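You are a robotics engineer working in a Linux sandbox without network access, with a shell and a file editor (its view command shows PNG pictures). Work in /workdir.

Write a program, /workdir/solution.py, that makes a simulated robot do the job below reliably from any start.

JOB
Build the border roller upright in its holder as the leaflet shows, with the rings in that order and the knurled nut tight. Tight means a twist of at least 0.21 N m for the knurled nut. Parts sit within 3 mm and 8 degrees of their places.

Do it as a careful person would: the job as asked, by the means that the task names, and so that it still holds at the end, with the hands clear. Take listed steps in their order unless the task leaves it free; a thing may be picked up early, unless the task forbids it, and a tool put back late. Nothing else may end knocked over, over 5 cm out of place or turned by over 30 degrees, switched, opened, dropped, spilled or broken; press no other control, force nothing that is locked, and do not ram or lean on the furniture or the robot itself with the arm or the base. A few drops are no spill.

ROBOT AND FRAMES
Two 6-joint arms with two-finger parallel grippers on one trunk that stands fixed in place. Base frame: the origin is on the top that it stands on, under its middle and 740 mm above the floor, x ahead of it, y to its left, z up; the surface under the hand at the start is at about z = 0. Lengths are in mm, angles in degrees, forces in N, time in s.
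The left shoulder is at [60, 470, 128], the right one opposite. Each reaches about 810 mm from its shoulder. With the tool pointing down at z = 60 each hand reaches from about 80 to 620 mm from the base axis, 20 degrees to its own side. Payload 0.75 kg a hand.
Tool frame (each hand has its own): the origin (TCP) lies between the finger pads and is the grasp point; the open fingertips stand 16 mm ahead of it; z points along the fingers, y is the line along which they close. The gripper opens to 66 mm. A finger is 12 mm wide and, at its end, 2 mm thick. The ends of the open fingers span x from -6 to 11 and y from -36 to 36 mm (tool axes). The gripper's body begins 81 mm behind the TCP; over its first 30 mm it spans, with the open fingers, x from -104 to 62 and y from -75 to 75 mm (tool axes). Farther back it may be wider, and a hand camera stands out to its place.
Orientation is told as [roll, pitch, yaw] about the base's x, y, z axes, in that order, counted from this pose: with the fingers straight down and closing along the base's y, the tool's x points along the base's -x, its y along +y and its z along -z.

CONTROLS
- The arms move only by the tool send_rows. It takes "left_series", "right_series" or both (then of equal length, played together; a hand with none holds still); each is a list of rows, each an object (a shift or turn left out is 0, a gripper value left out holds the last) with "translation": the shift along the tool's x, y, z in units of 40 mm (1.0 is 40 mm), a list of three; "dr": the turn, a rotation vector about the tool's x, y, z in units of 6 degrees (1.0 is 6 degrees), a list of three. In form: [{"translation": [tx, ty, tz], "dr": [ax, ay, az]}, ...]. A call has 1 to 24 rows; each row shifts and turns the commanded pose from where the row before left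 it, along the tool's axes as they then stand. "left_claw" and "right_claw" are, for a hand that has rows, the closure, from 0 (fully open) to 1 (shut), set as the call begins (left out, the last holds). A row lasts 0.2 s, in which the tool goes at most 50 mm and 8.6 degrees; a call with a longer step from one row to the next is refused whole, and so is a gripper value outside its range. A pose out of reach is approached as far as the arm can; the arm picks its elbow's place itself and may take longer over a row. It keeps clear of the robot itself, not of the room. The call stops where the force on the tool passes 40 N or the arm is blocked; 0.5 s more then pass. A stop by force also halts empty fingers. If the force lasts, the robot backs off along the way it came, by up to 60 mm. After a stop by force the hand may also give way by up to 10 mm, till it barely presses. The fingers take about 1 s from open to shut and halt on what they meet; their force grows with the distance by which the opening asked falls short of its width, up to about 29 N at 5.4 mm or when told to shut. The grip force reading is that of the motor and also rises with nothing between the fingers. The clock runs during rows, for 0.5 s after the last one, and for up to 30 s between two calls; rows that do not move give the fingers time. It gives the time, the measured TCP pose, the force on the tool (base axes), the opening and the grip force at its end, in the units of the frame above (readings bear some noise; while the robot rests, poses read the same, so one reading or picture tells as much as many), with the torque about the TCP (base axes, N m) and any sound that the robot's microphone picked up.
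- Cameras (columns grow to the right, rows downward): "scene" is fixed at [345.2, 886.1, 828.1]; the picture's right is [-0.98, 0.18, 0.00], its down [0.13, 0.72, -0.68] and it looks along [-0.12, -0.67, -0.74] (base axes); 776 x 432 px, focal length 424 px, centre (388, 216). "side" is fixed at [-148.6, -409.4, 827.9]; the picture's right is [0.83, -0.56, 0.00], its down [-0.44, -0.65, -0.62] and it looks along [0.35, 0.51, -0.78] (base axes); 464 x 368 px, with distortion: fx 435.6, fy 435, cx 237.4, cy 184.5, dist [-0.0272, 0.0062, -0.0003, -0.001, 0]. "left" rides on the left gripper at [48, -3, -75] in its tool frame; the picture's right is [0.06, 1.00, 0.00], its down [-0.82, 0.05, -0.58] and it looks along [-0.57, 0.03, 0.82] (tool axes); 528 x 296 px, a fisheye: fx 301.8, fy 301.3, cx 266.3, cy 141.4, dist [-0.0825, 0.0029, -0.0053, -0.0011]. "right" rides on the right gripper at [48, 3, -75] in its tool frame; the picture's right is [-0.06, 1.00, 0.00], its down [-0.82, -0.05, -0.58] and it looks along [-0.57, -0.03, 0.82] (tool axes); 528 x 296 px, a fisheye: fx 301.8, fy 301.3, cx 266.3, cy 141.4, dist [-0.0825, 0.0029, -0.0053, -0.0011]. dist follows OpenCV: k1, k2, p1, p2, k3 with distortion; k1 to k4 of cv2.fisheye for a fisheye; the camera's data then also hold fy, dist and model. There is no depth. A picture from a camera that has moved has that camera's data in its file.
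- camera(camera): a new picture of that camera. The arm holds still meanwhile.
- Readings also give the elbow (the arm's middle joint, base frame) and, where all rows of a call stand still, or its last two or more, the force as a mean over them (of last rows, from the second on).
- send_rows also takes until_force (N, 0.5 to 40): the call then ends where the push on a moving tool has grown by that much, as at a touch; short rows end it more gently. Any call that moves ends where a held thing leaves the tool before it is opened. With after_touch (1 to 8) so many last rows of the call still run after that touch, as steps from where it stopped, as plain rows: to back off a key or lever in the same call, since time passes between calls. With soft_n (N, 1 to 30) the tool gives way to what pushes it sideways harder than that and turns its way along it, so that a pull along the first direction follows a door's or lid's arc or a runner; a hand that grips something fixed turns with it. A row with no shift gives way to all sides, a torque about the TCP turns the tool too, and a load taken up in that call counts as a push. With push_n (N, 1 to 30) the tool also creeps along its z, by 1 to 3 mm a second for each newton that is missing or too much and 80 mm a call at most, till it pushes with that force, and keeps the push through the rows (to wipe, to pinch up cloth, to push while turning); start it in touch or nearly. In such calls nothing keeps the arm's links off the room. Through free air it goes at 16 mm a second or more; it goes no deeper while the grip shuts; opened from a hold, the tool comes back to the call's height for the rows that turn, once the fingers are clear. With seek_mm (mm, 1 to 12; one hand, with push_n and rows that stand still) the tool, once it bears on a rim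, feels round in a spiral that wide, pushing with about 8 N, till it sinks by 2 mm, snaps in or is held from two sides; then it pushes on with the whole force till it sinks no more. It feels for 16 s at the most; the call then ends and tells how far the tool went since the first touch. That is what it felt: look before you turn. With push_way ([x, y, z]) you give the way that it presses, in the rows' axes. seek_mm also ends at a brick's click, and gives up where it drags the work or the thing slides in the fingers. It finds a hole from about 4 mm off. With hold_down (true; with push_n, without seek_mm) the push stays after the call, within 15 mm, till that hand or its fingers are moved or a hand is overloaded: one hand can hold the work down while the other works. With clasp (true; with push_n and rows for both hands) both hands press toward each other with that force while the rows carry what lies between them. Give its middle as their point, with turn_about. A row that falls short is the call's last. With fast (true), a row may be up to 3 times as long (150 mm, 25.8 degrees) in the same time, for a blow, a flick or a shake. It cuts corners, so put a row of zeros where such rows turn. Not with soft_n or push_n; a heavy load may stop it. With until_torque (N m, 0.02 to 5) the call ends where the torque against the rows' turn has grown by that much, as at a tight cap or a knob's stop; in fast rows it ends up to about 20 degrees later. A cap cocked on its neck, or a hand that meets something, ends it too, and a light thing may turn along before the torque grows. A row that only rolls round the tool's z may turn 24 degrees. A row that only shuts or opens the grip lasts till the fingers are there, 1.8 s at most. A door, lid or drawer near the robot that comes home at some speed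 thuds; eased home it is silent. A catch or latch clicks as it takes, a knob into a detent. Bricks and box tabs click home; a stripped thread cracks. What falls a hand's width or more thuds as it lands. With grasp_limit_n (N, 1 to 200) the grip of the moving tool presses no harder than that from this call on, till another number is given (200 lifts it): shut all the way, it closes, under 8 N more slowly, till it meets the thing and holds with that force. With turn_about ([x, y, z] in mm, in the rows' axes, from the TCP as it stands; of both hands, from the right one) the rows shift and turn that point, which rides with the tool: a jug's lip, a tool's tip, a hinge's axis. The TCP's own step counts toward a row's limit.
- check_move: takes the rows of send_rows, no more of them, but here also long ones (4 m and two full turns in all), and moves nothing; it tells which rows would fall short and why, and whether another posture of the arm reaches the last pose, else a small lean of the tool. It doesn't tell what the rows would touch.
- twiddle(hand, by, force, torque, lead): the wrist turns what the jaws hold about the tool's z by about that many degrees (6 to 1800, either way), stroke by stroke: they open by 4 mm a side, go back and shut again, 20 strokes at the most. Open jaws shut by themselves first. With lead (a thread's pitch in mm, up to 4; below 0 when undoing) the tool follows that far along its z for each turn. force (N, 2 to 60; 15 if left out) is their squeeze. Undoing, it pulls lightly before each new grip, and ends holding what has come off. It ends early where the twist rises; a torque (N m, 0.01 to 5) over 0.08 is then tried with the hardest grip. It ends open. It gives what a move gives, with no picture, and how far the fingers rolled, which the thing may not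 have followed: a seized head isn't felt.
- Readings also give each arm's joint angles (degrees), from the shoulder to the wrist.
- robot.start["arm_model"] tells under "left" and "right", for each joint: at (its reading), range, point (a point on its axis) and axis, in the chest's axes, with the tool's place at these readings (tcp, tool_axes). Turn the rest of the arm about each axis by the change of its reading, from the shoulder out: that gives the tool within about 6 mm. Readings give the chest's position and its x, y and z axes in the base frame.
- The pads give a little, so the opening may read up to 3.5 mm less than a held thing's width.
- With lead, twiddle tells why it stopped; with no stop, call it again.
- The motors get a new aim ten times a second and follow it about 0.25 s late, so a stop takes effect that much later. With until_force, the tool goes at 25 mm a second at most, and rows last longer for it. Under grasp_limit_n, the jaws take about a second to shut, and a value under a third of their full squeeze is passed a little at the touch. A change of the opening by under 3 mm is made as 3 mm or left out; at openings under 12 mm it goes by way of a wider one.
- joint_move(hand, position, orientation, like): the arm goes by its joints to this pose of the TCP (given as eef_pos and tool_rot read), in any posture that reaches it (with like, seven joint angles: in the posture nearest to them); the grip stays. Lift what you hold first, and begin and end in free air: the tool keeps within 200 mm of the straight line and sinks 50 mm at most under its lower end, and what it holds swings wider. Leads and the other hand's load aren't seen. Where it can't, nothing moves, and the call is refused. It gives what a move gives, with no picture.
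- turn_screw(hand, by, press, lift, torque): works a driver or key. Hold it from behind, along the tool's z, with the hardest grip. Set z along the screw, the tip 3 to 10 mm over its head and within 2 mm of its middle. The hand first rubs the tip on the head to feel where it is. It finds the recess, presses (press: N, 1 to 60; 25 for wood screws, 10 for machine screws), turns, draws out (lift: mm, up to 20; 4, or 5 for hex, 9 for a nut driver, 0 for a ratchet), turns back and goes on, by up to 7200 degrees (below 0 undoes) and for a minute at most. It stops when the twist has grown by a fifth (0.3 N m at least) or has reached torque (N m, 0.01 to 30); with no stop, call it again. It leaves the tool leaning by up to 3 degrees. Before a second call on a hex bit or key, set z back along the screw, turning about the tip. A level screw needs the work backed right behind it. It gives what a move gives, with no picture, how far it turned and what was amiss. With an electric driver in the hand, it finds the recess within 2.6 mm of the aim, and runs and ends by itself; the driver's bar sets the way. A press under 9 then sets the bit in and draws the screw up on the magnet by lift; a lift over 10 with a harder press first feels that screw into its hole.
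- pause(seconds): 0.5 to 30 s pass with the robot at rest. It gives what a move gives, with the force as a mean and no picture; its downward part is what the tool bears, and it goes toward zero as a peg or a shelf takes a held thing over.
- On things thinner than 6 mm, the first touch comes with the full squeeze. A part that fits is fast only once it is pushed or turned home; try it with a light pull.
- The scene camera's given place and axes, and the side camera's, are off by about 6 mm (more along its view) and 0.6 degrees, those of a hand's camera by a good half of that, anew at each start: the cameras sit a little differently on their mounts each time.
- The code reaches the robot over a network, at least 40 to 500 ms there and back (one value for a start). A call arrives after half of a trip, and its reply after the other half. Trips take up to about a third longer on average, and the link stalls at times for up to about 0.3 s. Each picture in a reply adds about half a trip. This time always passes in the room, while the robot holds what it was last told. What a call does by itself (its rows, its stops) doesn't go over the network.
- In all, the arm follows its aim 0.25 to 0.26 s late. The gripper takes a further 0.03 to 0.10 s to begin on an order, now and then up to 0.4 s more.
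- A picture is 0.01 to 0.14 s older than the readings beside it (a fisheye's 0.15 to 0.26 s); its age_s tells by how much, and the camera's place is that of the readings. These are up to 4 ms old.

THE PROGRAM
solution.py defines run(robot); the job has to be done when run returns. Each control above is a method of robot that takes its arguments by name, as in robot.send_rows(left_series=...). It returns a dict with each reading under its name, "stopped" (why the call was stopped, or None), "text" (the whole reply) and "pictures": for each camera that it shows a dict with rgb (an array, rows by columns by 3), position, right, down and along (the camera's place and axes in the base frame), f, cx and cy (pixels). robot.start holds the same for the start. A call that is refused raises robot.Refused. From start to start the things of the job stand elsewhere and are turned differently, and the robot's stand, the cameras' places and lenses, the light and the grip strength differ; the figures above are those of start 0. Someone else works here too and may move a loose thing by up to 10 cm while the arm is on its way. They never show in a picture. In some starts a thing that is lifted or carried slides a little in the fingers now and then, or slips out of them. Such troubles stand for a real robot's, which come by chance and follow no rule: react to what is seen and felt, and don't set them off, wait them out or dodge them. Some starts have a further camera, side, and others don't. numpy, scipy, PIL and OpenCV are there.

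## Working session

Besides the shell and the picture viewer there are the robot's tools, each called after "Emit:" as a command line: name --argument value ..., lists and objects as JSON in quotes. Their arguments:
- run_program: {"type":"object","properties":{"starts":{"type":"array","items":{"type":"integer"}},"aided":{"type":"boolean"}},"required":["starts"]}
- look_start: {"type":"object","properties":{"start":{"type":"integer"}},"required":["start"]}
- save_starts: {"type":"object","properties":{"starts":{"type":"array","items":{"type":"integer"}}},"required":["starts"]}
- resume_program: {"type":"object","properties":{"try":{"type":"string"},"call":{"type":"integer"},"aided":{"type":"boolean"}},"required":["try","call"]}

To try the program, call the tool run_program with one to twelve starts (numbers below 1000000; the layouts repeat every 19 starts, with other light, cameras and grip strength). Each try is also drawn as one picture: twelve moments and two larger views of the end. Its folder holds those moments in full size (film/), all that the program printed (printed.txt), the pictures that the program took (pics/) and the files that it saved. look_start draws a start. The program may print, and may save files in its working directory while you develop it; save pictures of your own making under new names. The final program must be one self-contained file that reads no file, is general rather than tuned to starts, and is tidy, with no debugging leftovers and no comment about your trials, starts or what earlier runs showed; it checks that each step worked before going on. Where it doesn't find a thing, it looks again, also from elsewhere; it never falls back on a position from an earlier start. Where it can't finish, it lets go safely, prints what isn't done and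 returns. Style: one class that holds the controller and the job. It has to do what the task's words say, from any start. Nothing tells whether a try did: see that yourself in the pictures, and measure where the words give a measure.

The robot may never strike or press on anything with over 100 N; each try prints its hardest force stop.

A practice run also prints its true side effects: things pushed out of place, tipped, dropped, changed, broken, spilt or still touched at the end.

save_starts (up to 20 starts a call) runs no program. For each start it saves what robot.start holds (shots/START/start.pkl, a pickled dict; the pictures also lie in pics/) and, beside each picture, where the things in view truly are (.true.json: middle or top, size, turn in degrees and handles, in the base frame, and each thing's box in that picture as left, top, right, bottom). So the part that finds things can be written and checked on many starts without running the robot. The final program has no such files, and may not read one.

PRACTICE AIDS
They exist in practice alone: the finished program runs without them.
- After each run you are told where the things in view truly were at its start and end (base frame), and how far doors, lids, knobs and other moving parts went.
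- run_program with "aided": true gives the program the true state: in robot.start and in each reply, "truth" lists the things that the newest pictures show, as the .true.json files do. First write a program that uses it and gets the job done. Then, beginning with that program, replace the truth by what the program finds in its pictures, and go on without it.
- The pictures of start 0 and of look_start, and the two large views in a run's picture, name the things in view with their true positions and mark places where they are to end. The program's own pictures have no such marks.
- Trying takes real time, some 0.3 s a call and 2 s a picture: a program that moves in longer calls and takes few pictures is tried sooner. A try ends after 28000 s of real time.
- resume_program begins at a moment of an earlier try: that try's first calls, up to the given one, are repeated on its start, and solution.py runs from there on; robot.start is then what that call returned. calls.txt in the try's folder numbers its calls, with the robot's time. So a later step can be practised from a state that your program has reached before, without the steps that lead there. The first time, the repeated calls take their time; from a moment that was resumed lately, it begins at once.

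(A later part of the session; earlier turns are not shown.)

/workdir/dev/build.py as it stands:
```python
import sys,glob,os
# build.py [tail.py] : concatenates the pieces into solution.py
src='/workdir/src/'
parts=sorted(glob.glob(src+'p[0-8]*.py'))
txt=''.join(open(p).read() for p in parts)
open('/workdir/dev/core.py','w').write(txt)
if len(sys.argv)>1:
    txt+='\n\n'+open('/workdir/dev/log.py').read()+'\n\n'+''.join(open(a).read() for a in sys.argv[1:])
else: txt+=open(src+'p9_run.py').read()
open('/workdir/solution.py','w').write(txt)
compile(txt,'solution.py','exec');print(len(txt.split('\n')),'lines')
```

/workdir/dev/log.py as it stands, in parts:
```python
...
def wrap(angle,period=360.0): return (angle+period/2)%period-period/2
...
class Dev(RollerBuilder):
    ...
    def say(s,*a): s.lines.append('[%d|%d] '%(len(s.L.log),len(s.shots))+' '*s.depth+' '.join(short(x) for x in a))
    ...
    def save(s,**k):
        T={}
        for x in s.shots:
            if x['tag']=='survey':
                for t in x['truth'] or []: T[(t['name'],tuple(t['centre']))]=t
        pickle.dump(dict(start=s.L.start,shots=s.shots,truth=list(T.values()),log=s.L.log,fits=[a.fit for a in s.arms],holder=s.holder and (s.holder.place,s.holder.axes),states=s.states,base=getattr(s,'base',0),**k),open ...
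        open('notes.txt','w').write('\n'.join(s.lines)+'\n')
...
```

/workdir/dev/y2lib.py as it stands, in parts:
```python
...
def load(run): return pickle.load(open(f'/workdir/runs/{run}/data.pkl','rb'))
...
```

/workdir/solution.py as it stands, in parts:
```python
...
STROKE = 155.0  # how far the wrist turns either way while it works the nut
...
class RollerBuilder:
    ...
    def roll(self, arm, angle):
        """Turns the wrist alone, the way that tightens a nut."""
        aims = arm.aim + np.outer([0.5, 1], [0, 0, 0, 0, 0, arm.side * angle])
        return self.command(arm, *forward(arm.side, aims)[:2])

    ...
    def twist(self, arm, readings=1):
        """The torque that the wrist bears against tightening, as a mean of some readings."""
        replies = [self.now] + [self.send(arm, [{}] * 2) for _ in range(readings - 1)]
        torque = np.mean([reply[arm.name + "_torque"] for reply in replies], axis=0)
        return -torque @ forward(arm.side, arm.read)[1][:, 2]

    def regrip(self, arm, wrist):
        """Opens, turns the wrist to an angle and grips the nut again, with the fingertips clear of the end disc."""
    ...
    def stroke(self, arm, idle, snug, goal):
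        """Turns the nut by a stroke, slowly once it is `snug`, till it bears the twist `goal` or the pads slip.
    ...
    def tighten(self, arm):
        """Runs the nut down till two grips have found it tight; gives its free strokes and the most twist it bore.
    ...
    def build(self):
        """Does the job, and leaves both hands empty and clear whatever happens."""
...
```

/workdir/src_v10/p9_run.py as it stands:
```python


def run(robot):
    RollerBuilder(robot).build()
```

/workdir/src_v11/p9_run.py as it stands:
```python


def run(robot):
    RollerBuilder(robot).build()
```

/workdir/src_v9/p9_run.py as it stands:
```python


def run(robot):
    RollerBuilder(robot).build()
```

Emit:
run_program --starts '[84,85,86,87,88,89,90,91,92,93,94,101]'

```text
start 84: the program ran to its end; ended at 950 s after 606 calls; force stops 0; side effects: none; picture: runs/042_start84/film.png
truly, at the start (base frame, mm): spindle middle [259.0, -33.0, 79.0], turned -27.0 degrees; end disc middle [220.0, -106.0, 5.0], turned -131.0 degrees; dot ring middle [239.0, 272.0, 8.0], turned 93.0 degrees; spacer middle [270.0, 98.0, 5.0], turned -43.0 degrees; diamond ring middle [189.0, -324.0, 8.0], turned 15.0 degrees; spacer middle [156.0, 37.0, 5.0], turned 139.0 degrees; bar ring middle [416.0, 8.0, 8.0], turned 44.0 degrees; spacer middle [540.0, 347.0, 5.0], turned -156.0 degrees; cross ring middle [350.0, 380.0, 8.0], turned -53.0 degrees; end disc middle [286.0, -210.0, 5.0], turned -102.0 degrees; knurled nut middle [404.0, -205.0, 6.0], turned -158.0 degrees; spindle block middle [410.0, 150.0, 16.0], turned -90.0 degrees; leaflet middle [622.0, 7.0, 133.0], turned -97.0 degrees
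truly, at the end (base frame, mm): spindle middle [330.0, 0.0, 89.0], turned -3.0 degrees; end disc middle [330.0, 0.0, 45.0], turned 176.0 degrees; dot ring middle [330.0, 0.0, 58.0], turned 86.0 degrees; spacer middle [330.0, 0.0, 96.0], turned -94.0 degrees; diamond ring middle [330.0, 0.0, 83.0], turned -94.0 degrees; spacer middle [330.0, 0.0, 71.0], turned -4.0 degrees; bar ring middle [330.0, 0.0, 109.0], turned 86.0 degrees; spacer middle [330.0, 0.0, 122.0], turned -4.0 degrees; cross ring middle [330.0, 0.0, 135.0], turned 85.0 degrees; end disc middle [330.0, 0.0, 148.0], turned -94.0 degrees; knurled nut middle [330.0, 0.0, 159.0], turned 93.0 degrees

start 85: the program ran to its end; ended at 1049 s after 697 calls; force stops 0; side effects: none; picture: runs/042_start85/film.png
truly, at the start (base frame, mm): spindle middle [419.0, -14.0, 79.0], turned -120.0 degrees; end disc middle [315.0, -434.0, 5.0], turned 23.0 degrees; dot ring middle [421.0, 325.0, 8.0], turned -134.0 degrees; spacer middle [446.0, -278.0, 5.0], turned 94.0 degrees; diamond ring middle [377.0, -221.0, 8.0], turned -110.0 degrees; spacer middle [288.0, 396.0, 5.0], turned -31.0 degrees; bar ring middle [228.0, -13.0, 8.0], turned 72.0 degrees; spacer middle [296.0, 176.0, 5.0], turned -133.0 degrees; cross ring middle [142.0, 47.0, 8.0], turned 35.0 degrees; end disc middle [392.0, -106.0, 5.0], turned 37.0 degrees; knurled nut middle [474.0, -217.0, 6.0], turned -17.0 degrees; spindle block middle [410.0, 150.0, 16.0], turned -90.0 degrees; leaflet middle [629.0, -66.0, 133.0], turned -86.0 degrees; sealed dye bottle middle [700.0, -400.0, 55.0], turned -93.0 degrees
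truly, at the end (base frame, mm): spindle middle [330.0, 0.0, 89.0], turned -93.0 degrees; end disc middle [330.0, 0.0, 45.0], turned -3.0 degrees; dot ring middle [330.0, 0.0, 58.0], turned 86.0 degrees; spacer middle [330.0, 0.0, 97.0], turned 176.0 degrees; diamond ring middle [330.0, 0.0, 84.0], turned -94.0 degrees; spacer middle [330.0, 0.0, 71.0], turned -3.0 degrees; bar ring middle [330.0, 0.0, 109.0], turned 86.0 degrees; spacer middle [330.0, 0.0, 122.0], turned -96.0 degrees; cross ring middle [330.0, 0.0, 135.0], turned 175.0 degrees; end disc middle [330.0, 0.0, 148.0], turned -6.0 degrees; knurled nut middle [330.0, 0.0, 160.0], turned 65.0 degrees

start 86: the program ran to its end; ended at 1379 s after 701 calls; force stops 0; side effects: none; picture: runs/042_start86/film.png
truly, at the start (base frame, mm): spindle middle [544.0, 226.0, 79.0], turned 119.0 degrees; end disc middle [461.0, -341.0, 5.0], turned -123.0 degrees; dot ring middle [250.0, 300.0, 8.0], turned 91.0 degrees; spacer middle [403.0, -54.0, 5.0], turned 88.0 degrees; diamond ring middle [323.0, -155.0, 8.0], turned 157.0 degrees; spacer middle [407.0, -153.0, 5.0], turned 39.0 degrees; bar ring middle [246.0, 76.0, 8.0], turned 174.0 degrees; spacer middle [378.0, 300.0, 5.0], turned -125.0 degrees; cross ring middle [175.0, 171.0, 8.0], turned 157.0 degrees; end disc middle [199.0, -68.0, 5.0], turned -50.0 degrees; knurled nut middle [287.0, -260.0, 6.0], turned -42.0 degrees; spindle block middle [410.0, 150.0, 16.0], turned -90.0 degrees; leaflet middle [630.0, -71.0, 133.0], turned -83.0 degrees
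truly, at the end (base frame, mm): spindle middle [330.0, 0.0, 89.0], turned 87.0 degrees; end disc middle [330.0, 0.0, 45.0], turned -5.0 degrees; dot ring middle [330.0, 0.0, 58.0], turned -4.0 degrees; spacer middle [330.0, 0.0, 122.0], turned -5.0 degrees; diamond ring middle [330.0, 0.0, 84.0], turned 176.0 degrees; spacer middle [330.0, 0.0, 71.0], turned -4.0 degrees; bar ring middle [330.0, 0.0, 109.0], turned 176.0 degrees; spacer middle [330.0, 0.0, 96.0], turned 87.0 degrees; cross ring middle [330.0, 0.0, 135.0], turned 175.0 degrees; end disc middle [330.0, 0.0, 148.0], turned -5.0 degrees; knurled nut middle [330.0, 0.0, 160.0], turned -6.0 degrees

start 87: the program ran to its end; ended at 998 s after 653 calls; force stops 0; side effects: none; picture: runs/042_start87/film.png
truly, at the start (base frame, mm): spindle middle [218.0, 251.0, 79.0], turned -52.0 degrees; end disc middle [269.0, 78.0, 5.0], turned 80.0 degrees; dot ring middle [297.0, 202.0, 8.0], turned 148.0 degrees; spacer middle [281.0, 1.0, 5.0], turned -88.0 degrees; diamond ring middle [190.0, -89.0, 8.0], turned 100.0 degrees; spacer middle [109.0, 195.0, 5.0], turned 176.0 degrees; bar ring middle [324.0, -214.0, 8.0], turned -11.0 degrees; spacer middle [233.0, 400.0, 5.0], turned 169.0 degrees; cross ring middle [62.0, 111.0, 8.0], turned 158.0 degrees; end disc middle [126.0, 18.0, 5.0], turned -160.0 degrees; knurled nut middle [198.0, -218.0, 6.0], turned 174.0 degrees; leaflet middle [480.0, 105.0, 133.0], turned -90.0 degrees; spindle block middle [260.0, 300.0, 16.0], turned -90.0 degrees; sealed dye bottle middle [550.0, -250.0, 55.0], turned -93.0 degrees; sealed dye bottle middle [538.0, -315.0, 55.0], turned -92.0 degrees; sealed dye bottle middle [550.0, -380.0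, 55.0], turned -84.0 degrees
truly, at the end (base frame, mm): spindle middle [180.0, 150.0, 89.0], turned -93.0 degrees; end disc middle [180.0, 150.0, 45.0], turned 85.0 degrees; dot ring middle [180.0, 150.0, 58.0], turned 86.0 degrees; spacer middle [180.0, 150.0, 71.0], turned -94.0 degrees; diamond ring middle [180.0, 150.0, 84.0], turned 86.0 degrees; spacer middle [180.0, 150.0, 97.0], turned 176.0 degrees; bar ring middle [180.0, 150.0, 110.0], turned -5.0 degrees; spacer middle [180.0, 150.0, 123.0], turned 85.0 degrees; cross ring middle [180.0, 150.0, 136.0], turned 86.0 degrees; end disc middle [180.0, 150.0, 149.0], turned 175.0 degrees; knurled nut middle [180.0, 150.0, 160.0], turned -71.0 degrees; spindle block middle [260.0, 301.0, 16.0], turned -91.0 degrees; sealed dye bottle middle [538.0, -445.0, 55.0], turned -99.0 degrees; sealed dye bottle middle [550.0, -380.0, 55.0], turned -84.0 degrees; sealed dye bottle middle [538.0, -315.0, 55.0], turned -92.0 degrees; striped fabric bolt middle [520.0, 650.0, 25.0], turned 2.0 degrees

start 88: the program ran to its end; ended at 1172 s after 706 calls; force stops 0; side effects: none; picture: runs/042_start88/film.png
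truly, at the start (base frame, mm): spindle middle [132.0, 182.0, 79.0], turned 32.0 degrees; end disc middle [107.0, -285.0, 5.0], turned -111.0 degrees; dot ring middle [304.0, 61.0, 8.0], turned 80.0 degrees; spacer middle [247.0, -394.0, 5.0], turned 78.0 degrees; diamond ring middle [267.0, -205.0, 8.0], turned 72.0 degrees; spacer middle [434.0, -62.0, 5.0], turned -120.0 degrees; bar ring middle [555.0, -346.0, 8.0], turned -16.0 degrees; spacer middle [110.0, -56.0, 5.0], turned -61.0 degrees; cross ring middle [305.0, 292.0, 8.0], turned -29.0 degrees; end disc middle [232.0, -74.0, 5.0], turned -28.0 degrees; knurled nut middle [339.0, -177.0, 6.0], turned -93.0 degrees; spindle block middle [410.0, 50.0, 16.0], turned -90.0 degrees; leaflet middle [583.0, -40.0, 133.0], turned -88.0 degrees
truly, at the end (base frame, mm): spindle middle [330.0, -100.0, 89.0], turned 87.0 degrees; end disc middle [330.0, -100.0, 148.0], turned -95.0 degrees; dot ring middle [330.0, -100.0, 58.0], turned -5.0 degrees; spacer middle [330.0, -100.0, 97.0], turned 175.0 degrees; diamond ring middle [330.0, -100.0, 84.0], turned 85.0 degrees; spacer middle [330.0, -100.0, 71.0], turned -95.0 degrees; bar ring middle [330.0, -100.0, 110.0], turned -5.0 degrees; spacer middle [330.0, -100.0, 122.0], turned -95.0 degrees; cross ring middle [330.0, -100.0, 135.0], turned -95.0 degrees; end disc middle [330.0, -100.0, 45.0], turned -3.0 degrees; knurled nut middle [330.0, -100.0, 160.0], turned -64.0 degrees

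start 89: the program ran to its end; ended at 1031 s after 638 calls; force stops 0; side effects: none; picture: runs/042_start89/film.png
truly, at the start (base frame, mm): spindle middle [261.0, 235.0, 79.0], turned -137.0 degrees; end disc middle [267.0, -29.0, 5.0], turned 19.0 degrees; dot ring middle [212.0, 356.0, 8.0], turned 178.0 degrees; spacer middle [164.0, 5.0, 5.0], turned -69.0 degrees; diamond ring middle [498.0, -138.0, 8.0], turned -27.0 degrees; spacer middle [485.0, 356.0, 5.0], turned 115.0 degrees; bar ring middle [104.0, -194.0, 8.0], turned -37.0 degrees; spacer middle [359.0, 533.0, 5.0], turned -73.0 degrees; cross ring middle [401.0, 118.0, 8.0], turned 31.0 degrees; end disc middle [330.0, -110.0, 5.0], turned -83.0 degrees; knurled nut middle [359.0, -217.0, 6.0], turned 1.0 degrees; spindle block middle [410.0, 250.0, 16.0], turned -90.0 degrees; leaflet middle [639.0, 130.0, 133.0], turned -88.0 degrees
truly, at the end (base frame, mm): spindle middle [330.0, 100.0, 89.0], turned 177.0 degrees; end disc middle [330.0, 100.0, 45.0], turned -3.0 degrees; dot ring middle [330.0, 100.0, 58.0], turned 86.0 degrees; spacer middle [330.0, 100.0, 97.0], turned -94.0 degrees; diamond ring middle [330.0, 100.0, 84.0], turned -4.0 degrees; spacer middle [330.0, 100.0, 123.0], turned 87.0 degrees; bar ring middle [330.0, 100.0, 110.0], turned -4.0 degrees; spacer middle [330.0, 100.0, 71.0], turned 176.0 degrees; cross ring middle [330.0, 100.0, 135.0], turned -4.0 degrees; end disc middle [330.0, 100.0, 148.0], turned -94.0 degrees; knurled nut middle [330.0, 100.0, 160.0], turned -59.0 degrees; spindle block middle [410.0, 250.0, 16.0], turned -90.0 degrees

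start 90: the program ran to its end; ended at 1254 s after 762 calls; force stops 0; side effects: none; picture: runs/042_start90/film.png
truly, at the start (base frame, mm): spindle middle [116.0, 115.0, 79.0], turned -113.0 degrees; end disc middle [247.0, -185.0, 5.0], turned 89.0 degrees; dot ring middle [460.0, 235.0, 8.0], turned 159.0 degrees; spacer middle [441.0, -435.0, 5.0], turned -17.0 degrees; diamond ring middle [252.0, -363.0, 8.0], turned 71.0 degrees; spacer middle [156.0, 271.0, 5.0], turned 139.0 degrees; bar ring middle [333.0, -264.0, 8.0], turned 85.0 degrees; spacer middle [370.0, 273.0, 5.0], turned 164.0 degrees; cross ring middle [177.0, -92.0, 8.0], turned -125.0 degrees; end disc middle [42.0, -243.0, 5.0], turned -100.0 degrees; knurled nut middle [347.0, -366.0, 6.0], turned 113.0 degrees; spindle block middle [360.0, 100.0, 16.0], turned -90.0 degrees; leaflet middle [575.0, -131.0, 133.0], turned -94.0 degrees; sealed dye bottle middle [650.0, -450.0, 55.0], turned -93.0 degrees; sealed dye bottle middle [638.0, -515.0, 55.0], turned -92.0 degrees; sealed dye bottle middle [650.0, -580.0, 55.0], turned -84.0 degrees
truly, at the end (base frame, mm): spindle middle [280.0, -50.0, 89.0], turned -3.0 degrees; end disc middle [280.0, -50.0, 45.0], turned 86.0 degrees; dot ring middle [280.0, -50.0, 58.0], turned -93.0 degrees; spacer middle [280.0, -50.0, 71.0], turned -4.0 degrees; diamond ring middle [280.0, -50.0, 84.0], turned 176.0 degrees; spacer middle [280.0, -50.0, 122.0], turned -4.0 degrees; bar ring middle [280.0, -50.0, 110.0], turned 86.0 degrees; spacer middle [280.0, -50.0, 97.0], turned 86.0 degrees; cross ring middle [280.0, -50.0, 135.0], turned -95.0 degrees; end disc middle [280.0, -50.0, 148.0], turned 176.0 degrees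; knurled nut middle [280.0, -50.0, 160.0], turned -91.0 degrees

start 91: the program ran to its end; ended at 1247 s after 951 calls; force stops 0; side effects: none; picture: runs/042_start91/film.png
truly, at the start (base frame, mm): spindle middle [343.0, -85.0, 79.0], turned 5.0 degrees; end disc middle [139.0, -38.0, 5.0], turned 13.0 degrees; dot ring middle [268.0, 329.0, 8.0], turned -163.0 degrees; spacer middle [348.0, -146.0, 5.0], turned 56.0 degrees; diamond ring middle [172.0, -235.0, 8.0], turned 65.0 degrees; spacer middle [146.0, 278.0, 5.0], turned -153.0 degrees; bar ring middle [339.0, 68.0, 8.0], turned -90.0 degrees; spacer middle [199.0, 476.0, 5.0], turned -99.0 degrees; cross ring middle [184.0, 171.0, 8.0], turned -119.0 degrees; end disc middle [325.0, -300.0, 5.0], turned -3.0 degrees; knurled nut middle [268.0, -94.0, 6.0], turned 88.0 degrees; spindle block middle [310.0, 200.0, 16.0], turned -90.0 degrees; leaflet middle [520.0, -27.0, 133.0], turned -96.0 degrees; sealed dye bottle middle [600.0, -350.0, 55.0], turned -93.0 degrees; sealed dye bottle middle [588.0, -415.0, 55.0], turned -92.0 degrees
truly, at the end (base frame, mm): spindle middle [230.0, 50.0, 89.0], turned -3.0 degrees; end disc middle [230.0, 50.0, 45.0], turned -6.0 degrees; dot ring middle [230.0, 50.0, 58.0], turned 174.0 degrees; spacer middle [230.0, 50.0, 97.0], turned 84.0 degrees; diamond ring middle [230.0, 50.0, 84.0], turned -5.0 degrees; spacer middle [230.0, 50.0, 71.0], turned 174.0 degrees; bar ring middle [230.0, 50.0, 110.0], turned -95.0 degrees; spacer middle [230.0, 50.0, 123.0], turned -94.0 degrees; cross ring middle [230.0, 50.0, 135.0], turned -96.0 degrees; end disc middle [230.0, 50.0, 148.0], turned -6.0 degrees; knurled nut middle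 [230.0, 50.0, 160.0], turned -33.0 degrees; spindle block middle [310.0, 200.0, 16.0], turned -90.0 degrees; sealed dye bottle middle [588.0, -415.0, 55.0], turned -92.0 degrees; striped fabric bolt middle [570.0, 550.0, 25.0], turned 2.0 degrees

start 92: the program ran to its end; ended at 1310 s after 727 calls; force stops 0; side effects: none; picture: runs/042_start92/film.png
truly, at the start (base frame, mm): spindle middle [287.0, 328.0, 79.0], turned 87.0 degrees; end disc middle [148.0, -145.0, 5.0], turned -178.0 degrees; dot ring middle [186.0, 397.0, 8.0], turned 139.0 degrees; spacer middle [506.0, -161.0, 5.0], turned -155.0 degrees; diamond ring middle [130.0, -222.0, 8.0], turned -149.0 degrees; spacer middle [230.0, 130.0, 5.0], turned 28.0 degrees; bar ring middle [253.0, -112.0, 8.0], turned -45.0 degrees; spacer middle [375.0, 434.0, 5.0], turned 81.0 degrees; cross ring middle [434.0, 333.0, 8.0], turned -114.0 degrees; end disc middle [290.0, -228.0, 5.0], turned -163.0 degrees; knurled nut middle [374.0, -385.0, 6.0], turned 131.0 degrees; spindle block middle [360.0, 200.0, 16.0], turned -90.0 degrees; leaflet middle [591.0, 99.0, 133.0], turned -91.0 degrees; sealed dye bottle middle [650.0, -350.0, 55.0], turned -93.0 degrees
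truly, at the end (base frame, mm): spindle middle [280.0, 50.0, 89.0], turned 87.0 degrees; end disc middle [280.0, 50.0, 149.0], turned -94.0 degrees; dot ring middle [280.0, 50.0, 58.0], turned 176.0 degrees; spacer middle [280.0, 50.0, 123.0], turned 177.0 degrees; diamond ring middle [280.0, 50.0, 84.0], turned -94.0 degrees; spacer middle [280.0, 50.0, 97.0], turned 86.0 degrees; bar ring middle [280.0, 50.0, 110.0], turned -4.0 degrees; spacer middle [280.0, 50.0, 71.0], turned -4.0 degrees; cross ring middle [280.0, 50.0, 136.0], turned 177.0 degrees; end disc middle [280.0, 50.0, 45.0], turned 86.0 degrees; knurled nut middle [280.0, 50.0, 160.0], turned 167.0 degrees; spindle block middle [360.0, 200.0, 16.0], turned -90.0 degrees

start 93: the program ran to its end; ended at 1223 s after 730 calls; force stops 0; side effects: none; picture: runs/042_start93/film.png
truly, at the start (base frame, mm): spindle middle [477.0, 326.0, 79.0], turned 12.0 degrees; end disc middle [422.0, -251.0, 5.0], turned 108.0 degrees; dot ring middle [225.0, 39.0, 8.0], turned -19.0 degrees; spacer middle [349.0, -89.0, 5.0], turned 140.0 degrees; diamond ring middle [425.0, -344.0, 8.0], turned 135.0 degrees; spacer middle [197.0, 309.0, 5.0], turned 144.0 degrees; bar ring middle [366.0, -168.0, 8.0], turned 62.0 degrees; spacer middle [360.0, 249.0, 5.0], turned -175.0 degrees; cross ring middle [407.0, 21.0, 8.0], turned 54.0 degrees; end disc middle [272.0, -216.0, 5.0], turned 128.0 degrees; knurled nut middle [527.0, -286.0, 6.0], turned 107.0 degrees; spindle block middle [410.0, 150.0, 16.0], turned -90.0 degrees; leaflet middle [634.0, -21.0, 133.0], turned -92.0 degrees
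truly, at the end (base frame, mm): spindle middle [330.0, 0.0, 89.0], turned -93.0 degrees; end disc middle [330.0, 0.0, 148.0], turned -96.0 degrees; dot ring middle [330.0, 0.0, 58.0], turned -5.0 degrees; spacer middle [330.0, 0.0, 71.0], turned 175.0 degrees; diamond ring middle [330.0, 0.0, 84.0], turned 175.0 degrees; spacer middle [330.0, 0.0, 123.0], turned 84.0 degrees; bar ring middle [330.0, 0.0, 110.0], turned 176.0 degrees; spacer middle [330.0, 0.0, 97.0], turned -5.0 degrees; cross ring middle [330.0, 0.0, 135.0], turned 83.0 degrees; end disc middle [330.0, 0.0, 45.0], turned 175.0 degrees; knurled nut middle [330.0, 0.0, 160.0], turned 81.0 degrees

start 94: the program ran to its end; ended at 1110 s after 671 calls; force stops 0; side effects: none; picture: runs/042_start94/film.png
truly, at the start (base frame, mm): spindle middle [123.0, 288.0, 79.0], turned -101.0 degrees; end disc middle [173.0, -83.0, 5.0], turned 175.0 degrees; dot ring middle [134.0, 139.0, 8.0], turned 111.0 degrees; spacer middle [260.0, -152.0, 5.0], turned 144.0 degrees; diamond ring middle [456.0, -304.0, 8.0], turned -122.0 degrees; spacer middle [412.0, 70.0, 5.0], turned 115.0 degrees; bar ring middle [351.0, -183.0, 8.0], turned 90.0 degrees; spacer middle [348.0, -22.0, 5.0], turned 23.0 degrees; cross ring middle [320.0, 294.0, 8.0], turned -171.0 degrees; end disc middle [206.0, 50.0, 5.0], turned -96.0 degrees; knurled nut middle [172.0, -322.0, 6.0], turned -87.0 degrees; spindle block middle [360.0, 200.0, 16.0], turned -90.0 degrees; leaflet middle [585.0, 70.0, 133.0], turned -80.0 degrees; sealed dye bottle middle [650.0, -350.0, 55.0], turned -93.0 degrees; sealed dye bottle middle [638.0, -415.0, 55.0], turned -92.0 degrees
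truly, at the end (base frame, mm): spindle middle [280.0, 50.0, 89.0], turned -93.0 degrees; end disc middle [280.0, 50.0, 45.0], turned 178.0 degrees; dot ring middle [280.0, 50.0, 58.0], turned 86.0 degrees; spacer middle [280.0, 50.0, 123.0], turned 175.0 degrees; diamond ring middle [280.0, 50.0, 84.0], turned -4.0 degrees; spacer middle [280.0, 50.0, 97.0], turned 86.0 degrees; bar ring middle [280.0, 50.0, 110.0], turned -4.0 degrees; spacer middle [280.0, 50.0, 71.0], turned -4.0 degrees; cross ring middle [280.0, 50.0, 135.0], turned 173.0 degrees; end disc middle [280.0, 50.0, 148.0], turned -95.0 degrees; knurled nut middle [280.0, 50.0, 160.0], turned -68.0 degrees; spindle block middle [360.0, 200.0, 16.0], turned -90.0 degrees

start 101: the program ran to its end; ended at 1135 s after 681 calls; force stops 0; side effects: none; picture: runs/042_start101/film.png
truly, at the start (base frame, mm): spindle middle [305.0, -158.0, 17.0], turned -90.0 degrees; end disc middle [124.0, 81.0, 5.0], turned 162.0 degrees; dot ring middle [263.0, 329.0, 8.0], turned -100.0 degrees; spacer middle [304.0, -161.0, 5.0], turned 92.0 degrees; diamond ring middle [259.0, -230.0, 8.0], turned -119.0 degrees; spacer middle [424.0, -94.0, 5.0], turned 3.0 degrees; bar ring middle [396.0, -165.0, 8.0], turned -7.0 degrees; spacer middle [267.0, 185.0, 5.0], turned 27.0 degrees; cross ring middle [444.0, 13.0, 8.0], turned 54.0 degrees; end disc middle [393.0, -248.0, 5.0], turned -91.0 degrees; knurled nut middle [471.0, -314.0, 6.0], turned 82.0 degrees; spindle block middle [410.0, 150.0, 16.0], turned -90.0 degrees; leaflet middle [631.0, 33.0, 133.0], turned -101.0 degrees
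truly, at the end (base frame, mm): spindle middle [330.0, 0.0, 89.0], turned 87.0 degrees; end disc middle [330.0, 0.0, 45.0], turned 87.0 degrees; dot ring middle [330.0, 0.0, 58.0], turned -4.0 degrees; spacer middle [330.0, 0.0, 122.0], turned 86.0 degrees; diamond ring middle [330.0, 0.0, 84.0], turned 176.0 degrees; spacer middle [330.0, 0.0, 71.0], turned 86.0 degrees; bar ring middle [330.0, 0.0, 109.0], turned -94.0 degrees; spacer middle [330.0, 0.0, 97.0], turned 86.0 degrees; cross ring middle [330.0, 0.0, 135.0], turned -4.0 degrees; end disc middle [330.0, 0.0, 148.0], turned -4.0 degrees; knurled nut middle [330.0, 0.0, 160.0], turned -3.0 degrees
```

```bash
cd /workdir; for s in 84 85 86 87 88 89 90 91 92 93 94 101; do r=runs/042_start$s; echo "$s printed:[$(cat $r/printed.txt)] pics $(ls $r/pics/*.png | wc -l) last cameras: $(grep camera $r/calls.txt | tail -4 | cut -d' ' -f1 | tr '\n' ' ') joint_moves $(grep -c joint_move $r/calls.txt)"; done; ls runs/042_start91; grep -v -E "send_rows$|camera$" runs/042_start91/calls.txt | head
```

```text
84 printed:[] pics 88 last cameras: 447 450 459 604  joint_moves 2
85 printed:[] pics 91 last cameras: 458 465 479 695  joint_moves 3
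86 printed:[] pics 94 last cameras: 477 481 506 699  joint_moves 4
87 printed:[] pics 95 last cameras: 472 476 492 652  joint_moves 2
88 printed:[] pics 95 last cameras: 494 499 514 705  joint_moves 4
89 printed:[] pics 90 last cameras: 459 464 481 637  joint_moves 2
90 printed:[] pics 93 last cameras: 477 482 494 761  joint_moves 2
91 printed:[] pics 88 last cameras: 474 477 505 949  joint_moves 2
92 printed:[] pics 96 last cameras: 528 532 547 726  joint_moves 3
93 printed:[] pics 89 last cameras: 472 485 496 728  joint_moves 2
94 printed:[] pics 90 last cameras: 464 467 486 670  joint_moves 2
101 printed:[] pics 99 last cameras: 500 504 527 679  joint_moves 3
calls.txt
film
film.png
pics
printed.txt
solution.py
1 0.8 s joint_move
2 1.5 s joint_move
```

View /workdir/runs/042_start91/film.png

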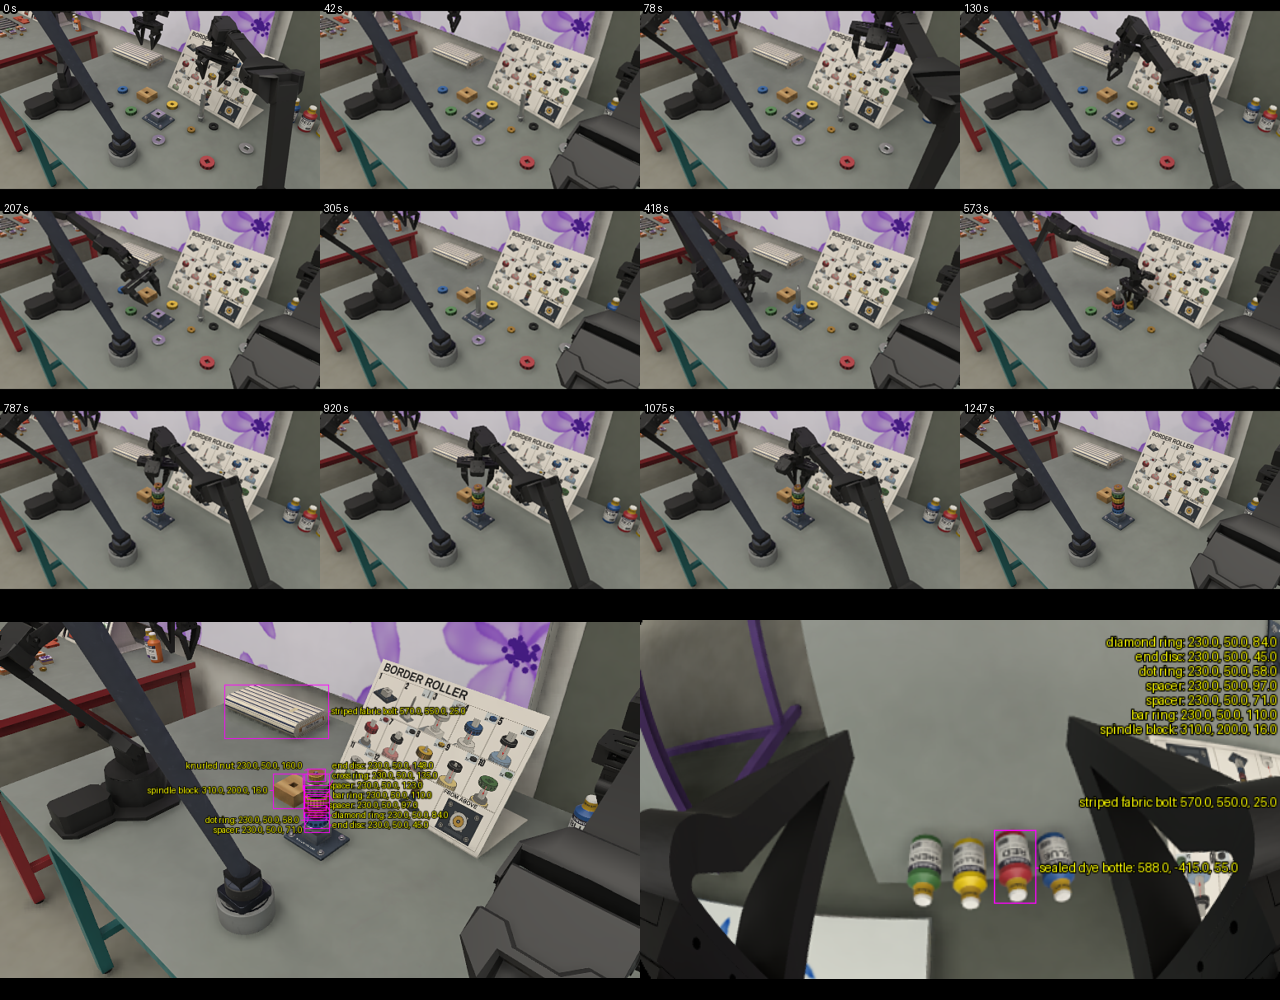

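```bash
cd /workdir; cp solution.py final_v1.py; cd dev; cat > t17.py <<'E'
def run(robot):
    b=Dev(robot);t0=time.time();st=dict(last=None,tot=0);roll=b.roll;stroke=b.stroke;tighten=b.tighten;S=['']
    def ang():
        T=[t for t in b.L.truth if 'nut' in t['name']]
        if T:
            y=T[0]['yaw'];st['tot']-=wrap(y-(y if st['last'] is None else st['last']));st['last']=y
        return st['tot']
    def r2(arm,a):
        o=roll(arm,a);ang();return o
    def s2(*a):
        o=stroke(*a);S[0]+='%d:%.2f%s '%(ang(),o[0],'s'*bool(o[1]));return o
    def t2(arm):
        o=tighten(arm);print('grip',b.now[arm.name+'_gripper_force'],o,S[0],'calls',len(b.L.log))
        for k in range(2):
            b.regrip(arm,-STROKE);s='probe '
            for i in range(6):
                b.roll(arm,2.5);s+='%d:%d '%(ang(),100*b.twist(arm,3))
            print(s)
        return o
    b.roll=r2;b.stroke=s2;b.tighten=t2
    try: b.build()
    except Exception: b.say(traceback.format_exc());print('CRASH')
    b.save()
E
python3 build.py t17.py
```

```text
1885 lines
```

Emit:
run_program --starts '[91,87,90]' --aided true

```text
start 91: the program ran to its end; ended at 1054 s after 740 calls; force stops 0; side effects: none; picture: runs/043_start91/film.png
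truly, at the start (base frame, mm): spindle middle [343.0, -85.0, 79.0], turned 5.0 degrees; end disc middle [139.0, -38.0, 5.0], turned 13.0 degrees; dot ring middle [268.0, 329.0, 8.0], turned -163.0 degrees; spacer middle [348.0, -146.0, 5.0], turned 56.0 degrees; diamond ring middle [172.0, -235.0, 8.0], turned 65.0 degrees; spacer middle [146.0, 278.0, 5.0], turned -153.0 degrees; bar ring middle [339.0, 68.0, 8.0], turned -90.0 degrees; spacer middle [199.0, 476.0, 5.0], turned -99.0 degrees; cross ring middle [184.0, 171.0, 8.0], turned -119.0 degrees; end disc middle [325.0, -300.0, 5.0], turned -3.0 degrees; knurled nut middle [268.0, -94.0, 6.0], turned 88.0 degrees; spindle block middle [310.0, 200.0, 16.0], turned -90.0 degrees; leaflet middle [520.0, -27.0, 133.0], turned -96.0 degrees; sealed dye bottle middle [600.0, -350.0, 55.0], turned -93.0 degrees; sealed dye bottle middle [588.0, -415.0, 55.0], turned -92.0 degrees
truly, at the end (base frame, mm): spindle middle [230.0, 50.0, 89.0], turned -3.0 degrees; end disc middle [230.0, 50.0, 45.0], turned -4.0 degrees; dot ring middle [230.0, 50.0, 58.0], turned 175.0 degrees; spacer middle [230.0, 50.0, 97.0], turned 176.0 degrees; diamond ring middle [230.0, 50.0, 84.0], turned 176.0 degrees; spacer middle [230.0, 50.0, 71.0], turned 175.0 degrees; bar ring middle [230.0, 50.0, 110.0], turned -94.0 degrees; spacer middle [230.0, 50.0, 123.0], turned 174.0 degrees; cross ring middle [230.0, 50.0, 135.0], turned -96.0 degrees; end disc middle [230.0, 50.0, 148.0], turned 85.0 degrees; knurled nut middle [230.0, 50.0, 160.0], turned -167.0 degrees; spindle block middle [310.0, 200.0, 16.0], turned -90.0 degrees; sealed dye bottle middle [588.0, -415.0, 55.0], turned -92.0 degrees
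grip 23.8 (np.int64(7), np.float64(0.30908134376041246)) 263:0.03 573:0.06 882:0.05 1187:0.05 1499:0.05 1810:0.01 2116:0.08 2199:0.23s 2211:0.18s 2212:0.31 2213:0.29  calls 680
probe 2213:13 2213:9 2213:21 2214:26 2214:29 2214:34 
probe 2215:8 2217:7 2219:15 2221:6 2223:6 2224:14

start 87: the program ran to its end; ended at 990 s after 664 calls; force stops 0; side effects: none; picture: runs/043_start87/film.png
truly, at the start (base frame, mm): spindle middle [218.0, 251.0, 79.0], turned -52.0 degrees; end disc middle [269.0, 78.0, 5.0], turned 80.0 degrees; dot ring middle [297.0, 202.0, 8.0], turned 148.0 degrees; spacer middle [281.0, 1.0, 5.0], turned -88.0 degrees; diamond ring middle [190.0, -89.0, 8.0], turned 100.0 degrees; spacer middle [109.0, 195.0, 5.0], turned 176.0 degrees; bar ring middle [324.0, -214.0, 8.0], turned -11.0 degrees; spacer middle [233.0, 400.0, 5.0], turned 169.0 degrees; cross ring middle [62.0, 111.0, 8.0], turned 158.0 degrees; end disc middle [126.0, 18.0, 5.0], turned -160.0 degrees; knurled nut middle [198.0, -218.0, 6.0], turned 174.0 degrees; leaflet middle [480.0, 105.0, 133.0], turned -90.0 degrees; spindle block middle [260.0, 300.0, 16.0], turned -90.0 degrees; sealed dye bottle middle [550.0, -250.0, 55.0], turned -93.0 degrees; sealed dye bottle middle [538.0, -315.0, 55.0], turned -92.0 degrees; sealed dye bottle middle [550.0, -380.0, 55.0], turned -84.0 degrees
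truly, at the end (base frame, mm): spindle middle [180.0, 150.0, 89.0], turned -93.0 degrees; end disc middle [180.0, 150.0, 45.0], turned 86.0 degrees; dot ring middle [180.0, 150.0, 58.0], turned 86.0 degrees; spacer middle [180.0, 150.0, 71.0], turned -94.0 degrees; diamond ring middle [180.0, 150.0, 84.0], turned 86.0 degrees; spacer middle [180.0, 150.0, 97.0], turned 175.0 degrees; bar ring middle [180.0, 150.0, 110.0], turned 85.0 degrees; spacer middle [180.0, 150.0, 123.0], turned 84.0 degrees; cross ring middle [180.0, 150.0, 136.0], turned 174.0 degrees; end disc middle [180.0, 150.0, 148.0], turned 173.0 degrees; knurled nut middle [180.0, 150.0, 160.0], turned -47.0 degrees; spindle block middle [261.0, 301.0, 16.0], turned -90.0 degrees; sealed dye bottle middle [538.0, -445.0, 55.0], turned -99.0 degrees; sealed dye bottle middle [550.0, -380.0, 55.0], turned -84.0 degrees; sealed dye bottle middle [538.0, -315.0, 55.0], turned -92.0 degrees; striped fabric bolt middle [520.0, 650.0, 25.0], turned 2.0 degrees
grip 33.4 (np.int64(7), np.float64(0.30261522845576844)) 240:0.05 547:0.02 856:0.04 1167:0.04 1474:0.02 1782:0.00 2091:0.04 2175:0.30 2187:0.24s 2191:0.30  calls 613
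probe 2191:18 2192:29 2193:31 2194:36 2195:30 2198:31 
probe 2198:9 2198:18 2198:23 2199:27 2199:30 2200:32

start 90: the program ran to its end; ended at 1392 s after 873 calls; force stops 0; side effects: none; picture: runs/043_start90/film.png
truly, at the start (base frame, mm): spindle middle [116.0, 115.0, 79.0], turned -113.0 degrees; end disc middle [247.0, -185.0, 5.0], turned 89.0 degrees; dot ring middle [460.0, 235.0, 8.0], turned 159.0 degrees; spacer middle [441.0, -435.0, 5.0], turned -17.0 degrees; diamond ring middle [252.0, -363.0, 8.0], turned 71.0 degrees; spacer middle [156.0, 271.0, 5.0], turned 139.0 degrees; bar ring middle [333.0, -264.0, 8.0], turned 85.0 degrees; spacer middle [370.0, 273.0, 5.0], turned 164.0 degrees; cross ring middle [177.0, -92.0, 8.0], turned -125.0 degrees; end disc middle [42.0, -243.0, 5.0], turned -100.0 degrees; knurled nut middle [347.0, -366.0, 6.0], turned 113.0 degrees; spindle block middle [360.0, 100.0, 16.0], turned -90.0 degrees; leaflet middle [575.0, -131.0, 133.0], turned -94.0 degrees; sealed dye bottle middle [650.0, -450.0, 55.0], turned -93.0 degrees; sealed dye bottle middle [638.0, -515.0, 55.0], turned -92.0 degrees; sealed dye bottle middle [650.0, -580.0, 55.0], turned -84.0 degrees
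truly, at the end (base frame, mm): spindle middle [280.0, -50.0, 89.0], turned -3.0 degrees; end disc middle [280.0, -50.0, 45.0], turned 86.0 degrees; dot ring middle [280.0, -50.0, 58.0], turned -4.0 degrees; spacer middle [280.0, -50.0, 71.0], turned -4.0 degrees; diamond ring middle [280.0, -50.0, 84.0], turned 175.0 degrees; spacer middle [280.0, -50.0, 122.0], turned -4.0 degrees; bar ring middle [280.0, -50.0, 110.0], turned 85.0 degrees; spacer middle [280.0, -50.0, 97.0], turned -95.0 degrees; cross ring middle [280.0, -50.0, 135.0], turned -96.0 degrees; end disc middle [280.0, -50.0, 148.0], turned -95.0 degrees; knurled nut middle [280.0, -50.0, 160.0], turned -118.0 degrees
grip 24.9 (np.int64(7), np.float64(0.27955804384879784)) 259:0.03 569:0.02 878:0.05 1186:0.04 1497:0.03 1806:0.03 2114:0.06 2190:0.23s 2199:0.26s 2204:0.23s 2213:0.23s 2221:0.20s 2223:0.28 2224:0.24  calls 822
probe 2224:18 2225:28 2225:28 2226:33 2228:27 2230:26 
probe 2231:13 2231:13 2231:17 2231:25 2232:16 2234:23
```

```bash
cd /workdir; cp final_v1.py solution.py; md5sum solution.py; cat > dev/z10.py <<'E'
import pickle,sys,numpy as np
from scipy.spatial.transform import Rotation
DOWN=np.diag([-1.,1,-1])
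def rows(run):
    D=pickle.load(open(f'/workdir/runs/{run}/data.pkl','rb'));out=[];last=None;tot=0
    for i,(n,k,o) in enumerate(D['log']):
        T=o.get('truth') or []
        nut=[t for t in T if 'nut' in t['name']];hand=[h for h in('left','right') if h+'_series' in k]
        if not nut or not hand or nut[0]['centre'][2]<150: continue
        h=hand[0];y=nut[0]['yaw'];tot-=((y-(y if last is None else last))+180)%360-180;last=y
        ax=Rotation.from_euler('xyz',o[h+'_tool_rot'],degrees=True).as_matrix()@DOWN
        disc=[t for t in T if t['name']=='end disc' and t['centre'][2]>140];sp=[t for t in T if t['name']=='spindle']
        out.append(dict(i=i+1,a=tot,tw=-np.dot(o[h+'_torque'],ax[:,2]),p=np.array(o[h+'_eef_pos']),F=np.array(o[h+'_ft_force']),op=o[h+'_opening'],nut=nut[0],disc=disc and disc[0],sp=sp and sp[0],roll=any('dr' in r and abs(r['dr'][2])>0.05 for r in k[h+'_series'])))
    return out
if __name__=='__main__':
    for run in sys.argv[1:]:
        R=rows(run);print(run);key=None
        for r in R:
            k=(r['nut']['centre'][2],r['disc'] and r['disc']['centre'][2])
            if k!=key: print(' %d:%s/%s'%(r['a'],*k),end='');key=k
        print()
E
python3 dev/z10.py 043_start91 043_start87 043_start90; python3 - <<'E'
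import sys;sys.path.insert(0,'/workdir/dev')
from z10 import *
np.set_printoptions(precision=1,suppress=True)
R=rows('043_start91');a0=R[-1]['a']
for j,r in enumerate(R):
    if r['i']>672 and r['roll'] and r['op']<40: print(r['i'],int(r['a']-a0),'%.2f'%np.mean([x['tw'] for x in R[j:j+3]]),r['p'],r['F'],r['op'],r['nut']['centre'],r['nut']['tilt'],r['disc'] and r['disc']['yaw'],r['sp'] and (r['sp']['centre'],r['sp']['yaw'],r['sp']['tilt']))
print(R[-1]['nut'])
E
```

```text
ad71e2c0673a06098613d6555e022961  solution.py
043_start91
 0:171.0/148.0 -128:179.0/148.0 -130:182.0/148.0 -130:181.0/148.0 -130:182.0/148.0 -130:183.0/148.0 -130:178.0/148.0 -130:176.0/148.0 -130:175.0/148.0 -130:173.0/148.0 -130:175.0/148.0 -130:178.0/148.0 -130:174.0/148.0 -130:170.0/148.0 -129:168.0/148.0 -90:167.0/149.0 114:167.0/148.0 173:166.0/148.0 454:165.0/148.0 643:165.0/149.0 763:164.0/148.0 1028:163.0/148.0 1258:163.0/149.0 1339:162.0/149.0 1489:165.0/152.0 1569:163.0/151.0 1610:162.0/149.0 1650:161.0/149.0 1918:160.0/149.0 2104:160.0/148.0 2109:160.0/149.0 2109:160.0/148.0 2109:160.0/149.0 2109:160.0/148.0 2109:160.0/149.0 2114:160.0/148.0 2119:160.0/149.0 2120:160.0/148.0 2122:160.0/149.0 2122:160.0/148.0 2123:160.0/149.0 2123:160.0/148.0 2123:160.0/149.0 2123:160.0/148.0 2123:160.0/149.0 2127:160.0/148.0
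043_start87
 0:179.0/148.0 -90:181.0/148.0 -90:179.0/148.0 -90:181.0/148.0 -90:178.0/148.0 -90:176.0/148.0 -90:175.0/148.0 -90:174.0/148.0 -90:172.0/148.0 -90:170.0/148.0 -90:169.0/148.0 -90:168.0/148.0 -90:168.0/149.0 -50:167.0/148.0 -10:167.0/149.0 190:167.0/148.0 190:166.0/148.0 190:167.0/148.0 230:166.0/148.0 497:165.0/148.0 577:165.0/149.0 806:164.0/148.0 926:164.0/149.0 1117:163.0/148.0 1196:163.0/149.0 1396:162.0/149.0 1663:161.0/149.0 2012:160.0/149.0 2148:160.0/148.0 2147:160.0/149.0 2150:160.0/148.0
043_start90
 0:177.0/148.0 -129:181.0/148.0 -161:180.0/148.0 -161:181.0/148.0 -161:179.0/148.0 -161:180.0/148.0 -161:179.0/148.0 -161:178.0/148.0 -161:177.0/148.0 -161:176.0/148.0 -161:174.0/148.0 -162:168.0/148.0 -162:167.0/148.0 -83:167.0/149.0 116:167.0/148.0 136:166.0/148.0 136:167.0/148.0 136:167.0/149.0 176:166.0/148.0 446:165.0/148.0 606:165.0/149.0 755:164.0/148.0 993:164.0/149.0 1033:163.0/148.0 1183:163.0/149.0 1344:162.0/149.0 1613:161.0/149.0 1882:160.0/149.0 2075:160.0/148.0 2075:160.0/149.0 2079:160.0/148.0 2079:160.0/149.0 2080:160.0/148.0 2081:160.0/149.0 2081:160.0/148.0 2082:160.0/149.0 2082:160.0/148.0 2090:160.0/149.0 2090:160.0/148.0 2098:160.0/149.0 2098:160.0/148.0
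676 -10 0.36 [231.5  48.  170.9] [-1.2 -6.4 -3.2] 30.7 [230.0, 49.0, 160.0] 0 85.0 ([230.0, 50.0, 89.0], -4.0, 0)
687 -10 0.14 [231.8  48.2 170.2] [ 4.9 13.6  0.8] 30.7 [230.0, 50.0, 160.0] 0 85.0 ([230.0, 50.0, 89.0], -3.0, 0)
690 -10 0.09 [231.7  48.  170.3] [ 4.2 11.8  0.2] 30.7 [230.0, 50.0, 160.0] 0 85.0 ([230.0, 50.0, 89.0], -3.0, 0)
693 -10 0.21 [231.5  47.8 170.4] [ 4.  11.4 -0.6] 30.7 [230.0, 50.0, 160.0] 0 85.0 ([230.0, 50.0, 89.0], -3.0, 0)
696 -9 0.27 [231.5  47.6 170.5] [ 9.3 28.3  6.3] 30.7 [230.0, 49.0, 160.0] 0 85.0 ([230.0, 50.0, 89.0], -3.0, 0)
699 -9 0.30 [231.6  47.7 170.5] [ 9.1 26.5  8. ] 30.7 [230.0, 49.0, 160.0] 0 85.0 ([230.0, 50.0, 89.0], -3.0, 0)
702 -9 0.35 [230.8  46.7 171.4] [ -4.3 -14.1  -8.6] 30.7 [229.0, 48.0, 160.0] 1 85.0 ([229.0, 49.0, 89.0], -3.0, 1)
714 -8 0.09 [232.8  50.  169.9] [-0.7 -5.8  0.4] 30.7 [231.0, 51.0, 160.0] 0 86.0 ([230.0, 51.0, 89.0], -2.0, 0)
717 -6 0.07 [233.1  49.9 169.8] [ 5.7 19.2 12.9] 30.7 [231.0, 51.0, 160.0] 0 85.0 ([230.0, 50.0, 89.0], -3.0, 0)
720 -4 0.16 [233.1  49.7 169.8] [-1.7 -1.8  2.7] 30.7 [231.0, 51.0, 160.0] 0 85.0 ([230.0, 50.0, 89.0], -3.0, 0)
723 -2 0.06 [233.   48.9 169.7] [ -5.7 -18.    0.1] 30.7 [230.0, 50.0, 160.0] 0 85.0 ([230.0, 50.0, 89.0], -3.0, 0)
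726 0 0.07 [233.1  49.1 169.6] [ 5.  20.4 11.9] 30.7 [230.0, 50.0, 160.0] 0 85.0 ([230.0, 50.0, 89.0], -3.0, 0)
729 1 0.15 [232.9  48.6 169.6] [ -6.1 -19.3  -1.1] 30.7 [230.0, 50.0, 160.0] 0 85.0 ([230.0, 50.0, 89.0], -3.0, 0)
732 0 0.00 [233.   48.8 169.7] [ -8.3 -23.   -1.5] 30.7 [230.0, 50.0, 160.0] 0 85.0 ([230.0, 50.0, 89.0], -3.0, 0)
{'name': 'knurled nut', 'centre': [230.0, 50.0, 160.0], 'size': [32.0, 32.0, 12.0], 'yaw': -167.0, 'tilt': 0, 'foot_top_z': [153.0, 166.0]}
```

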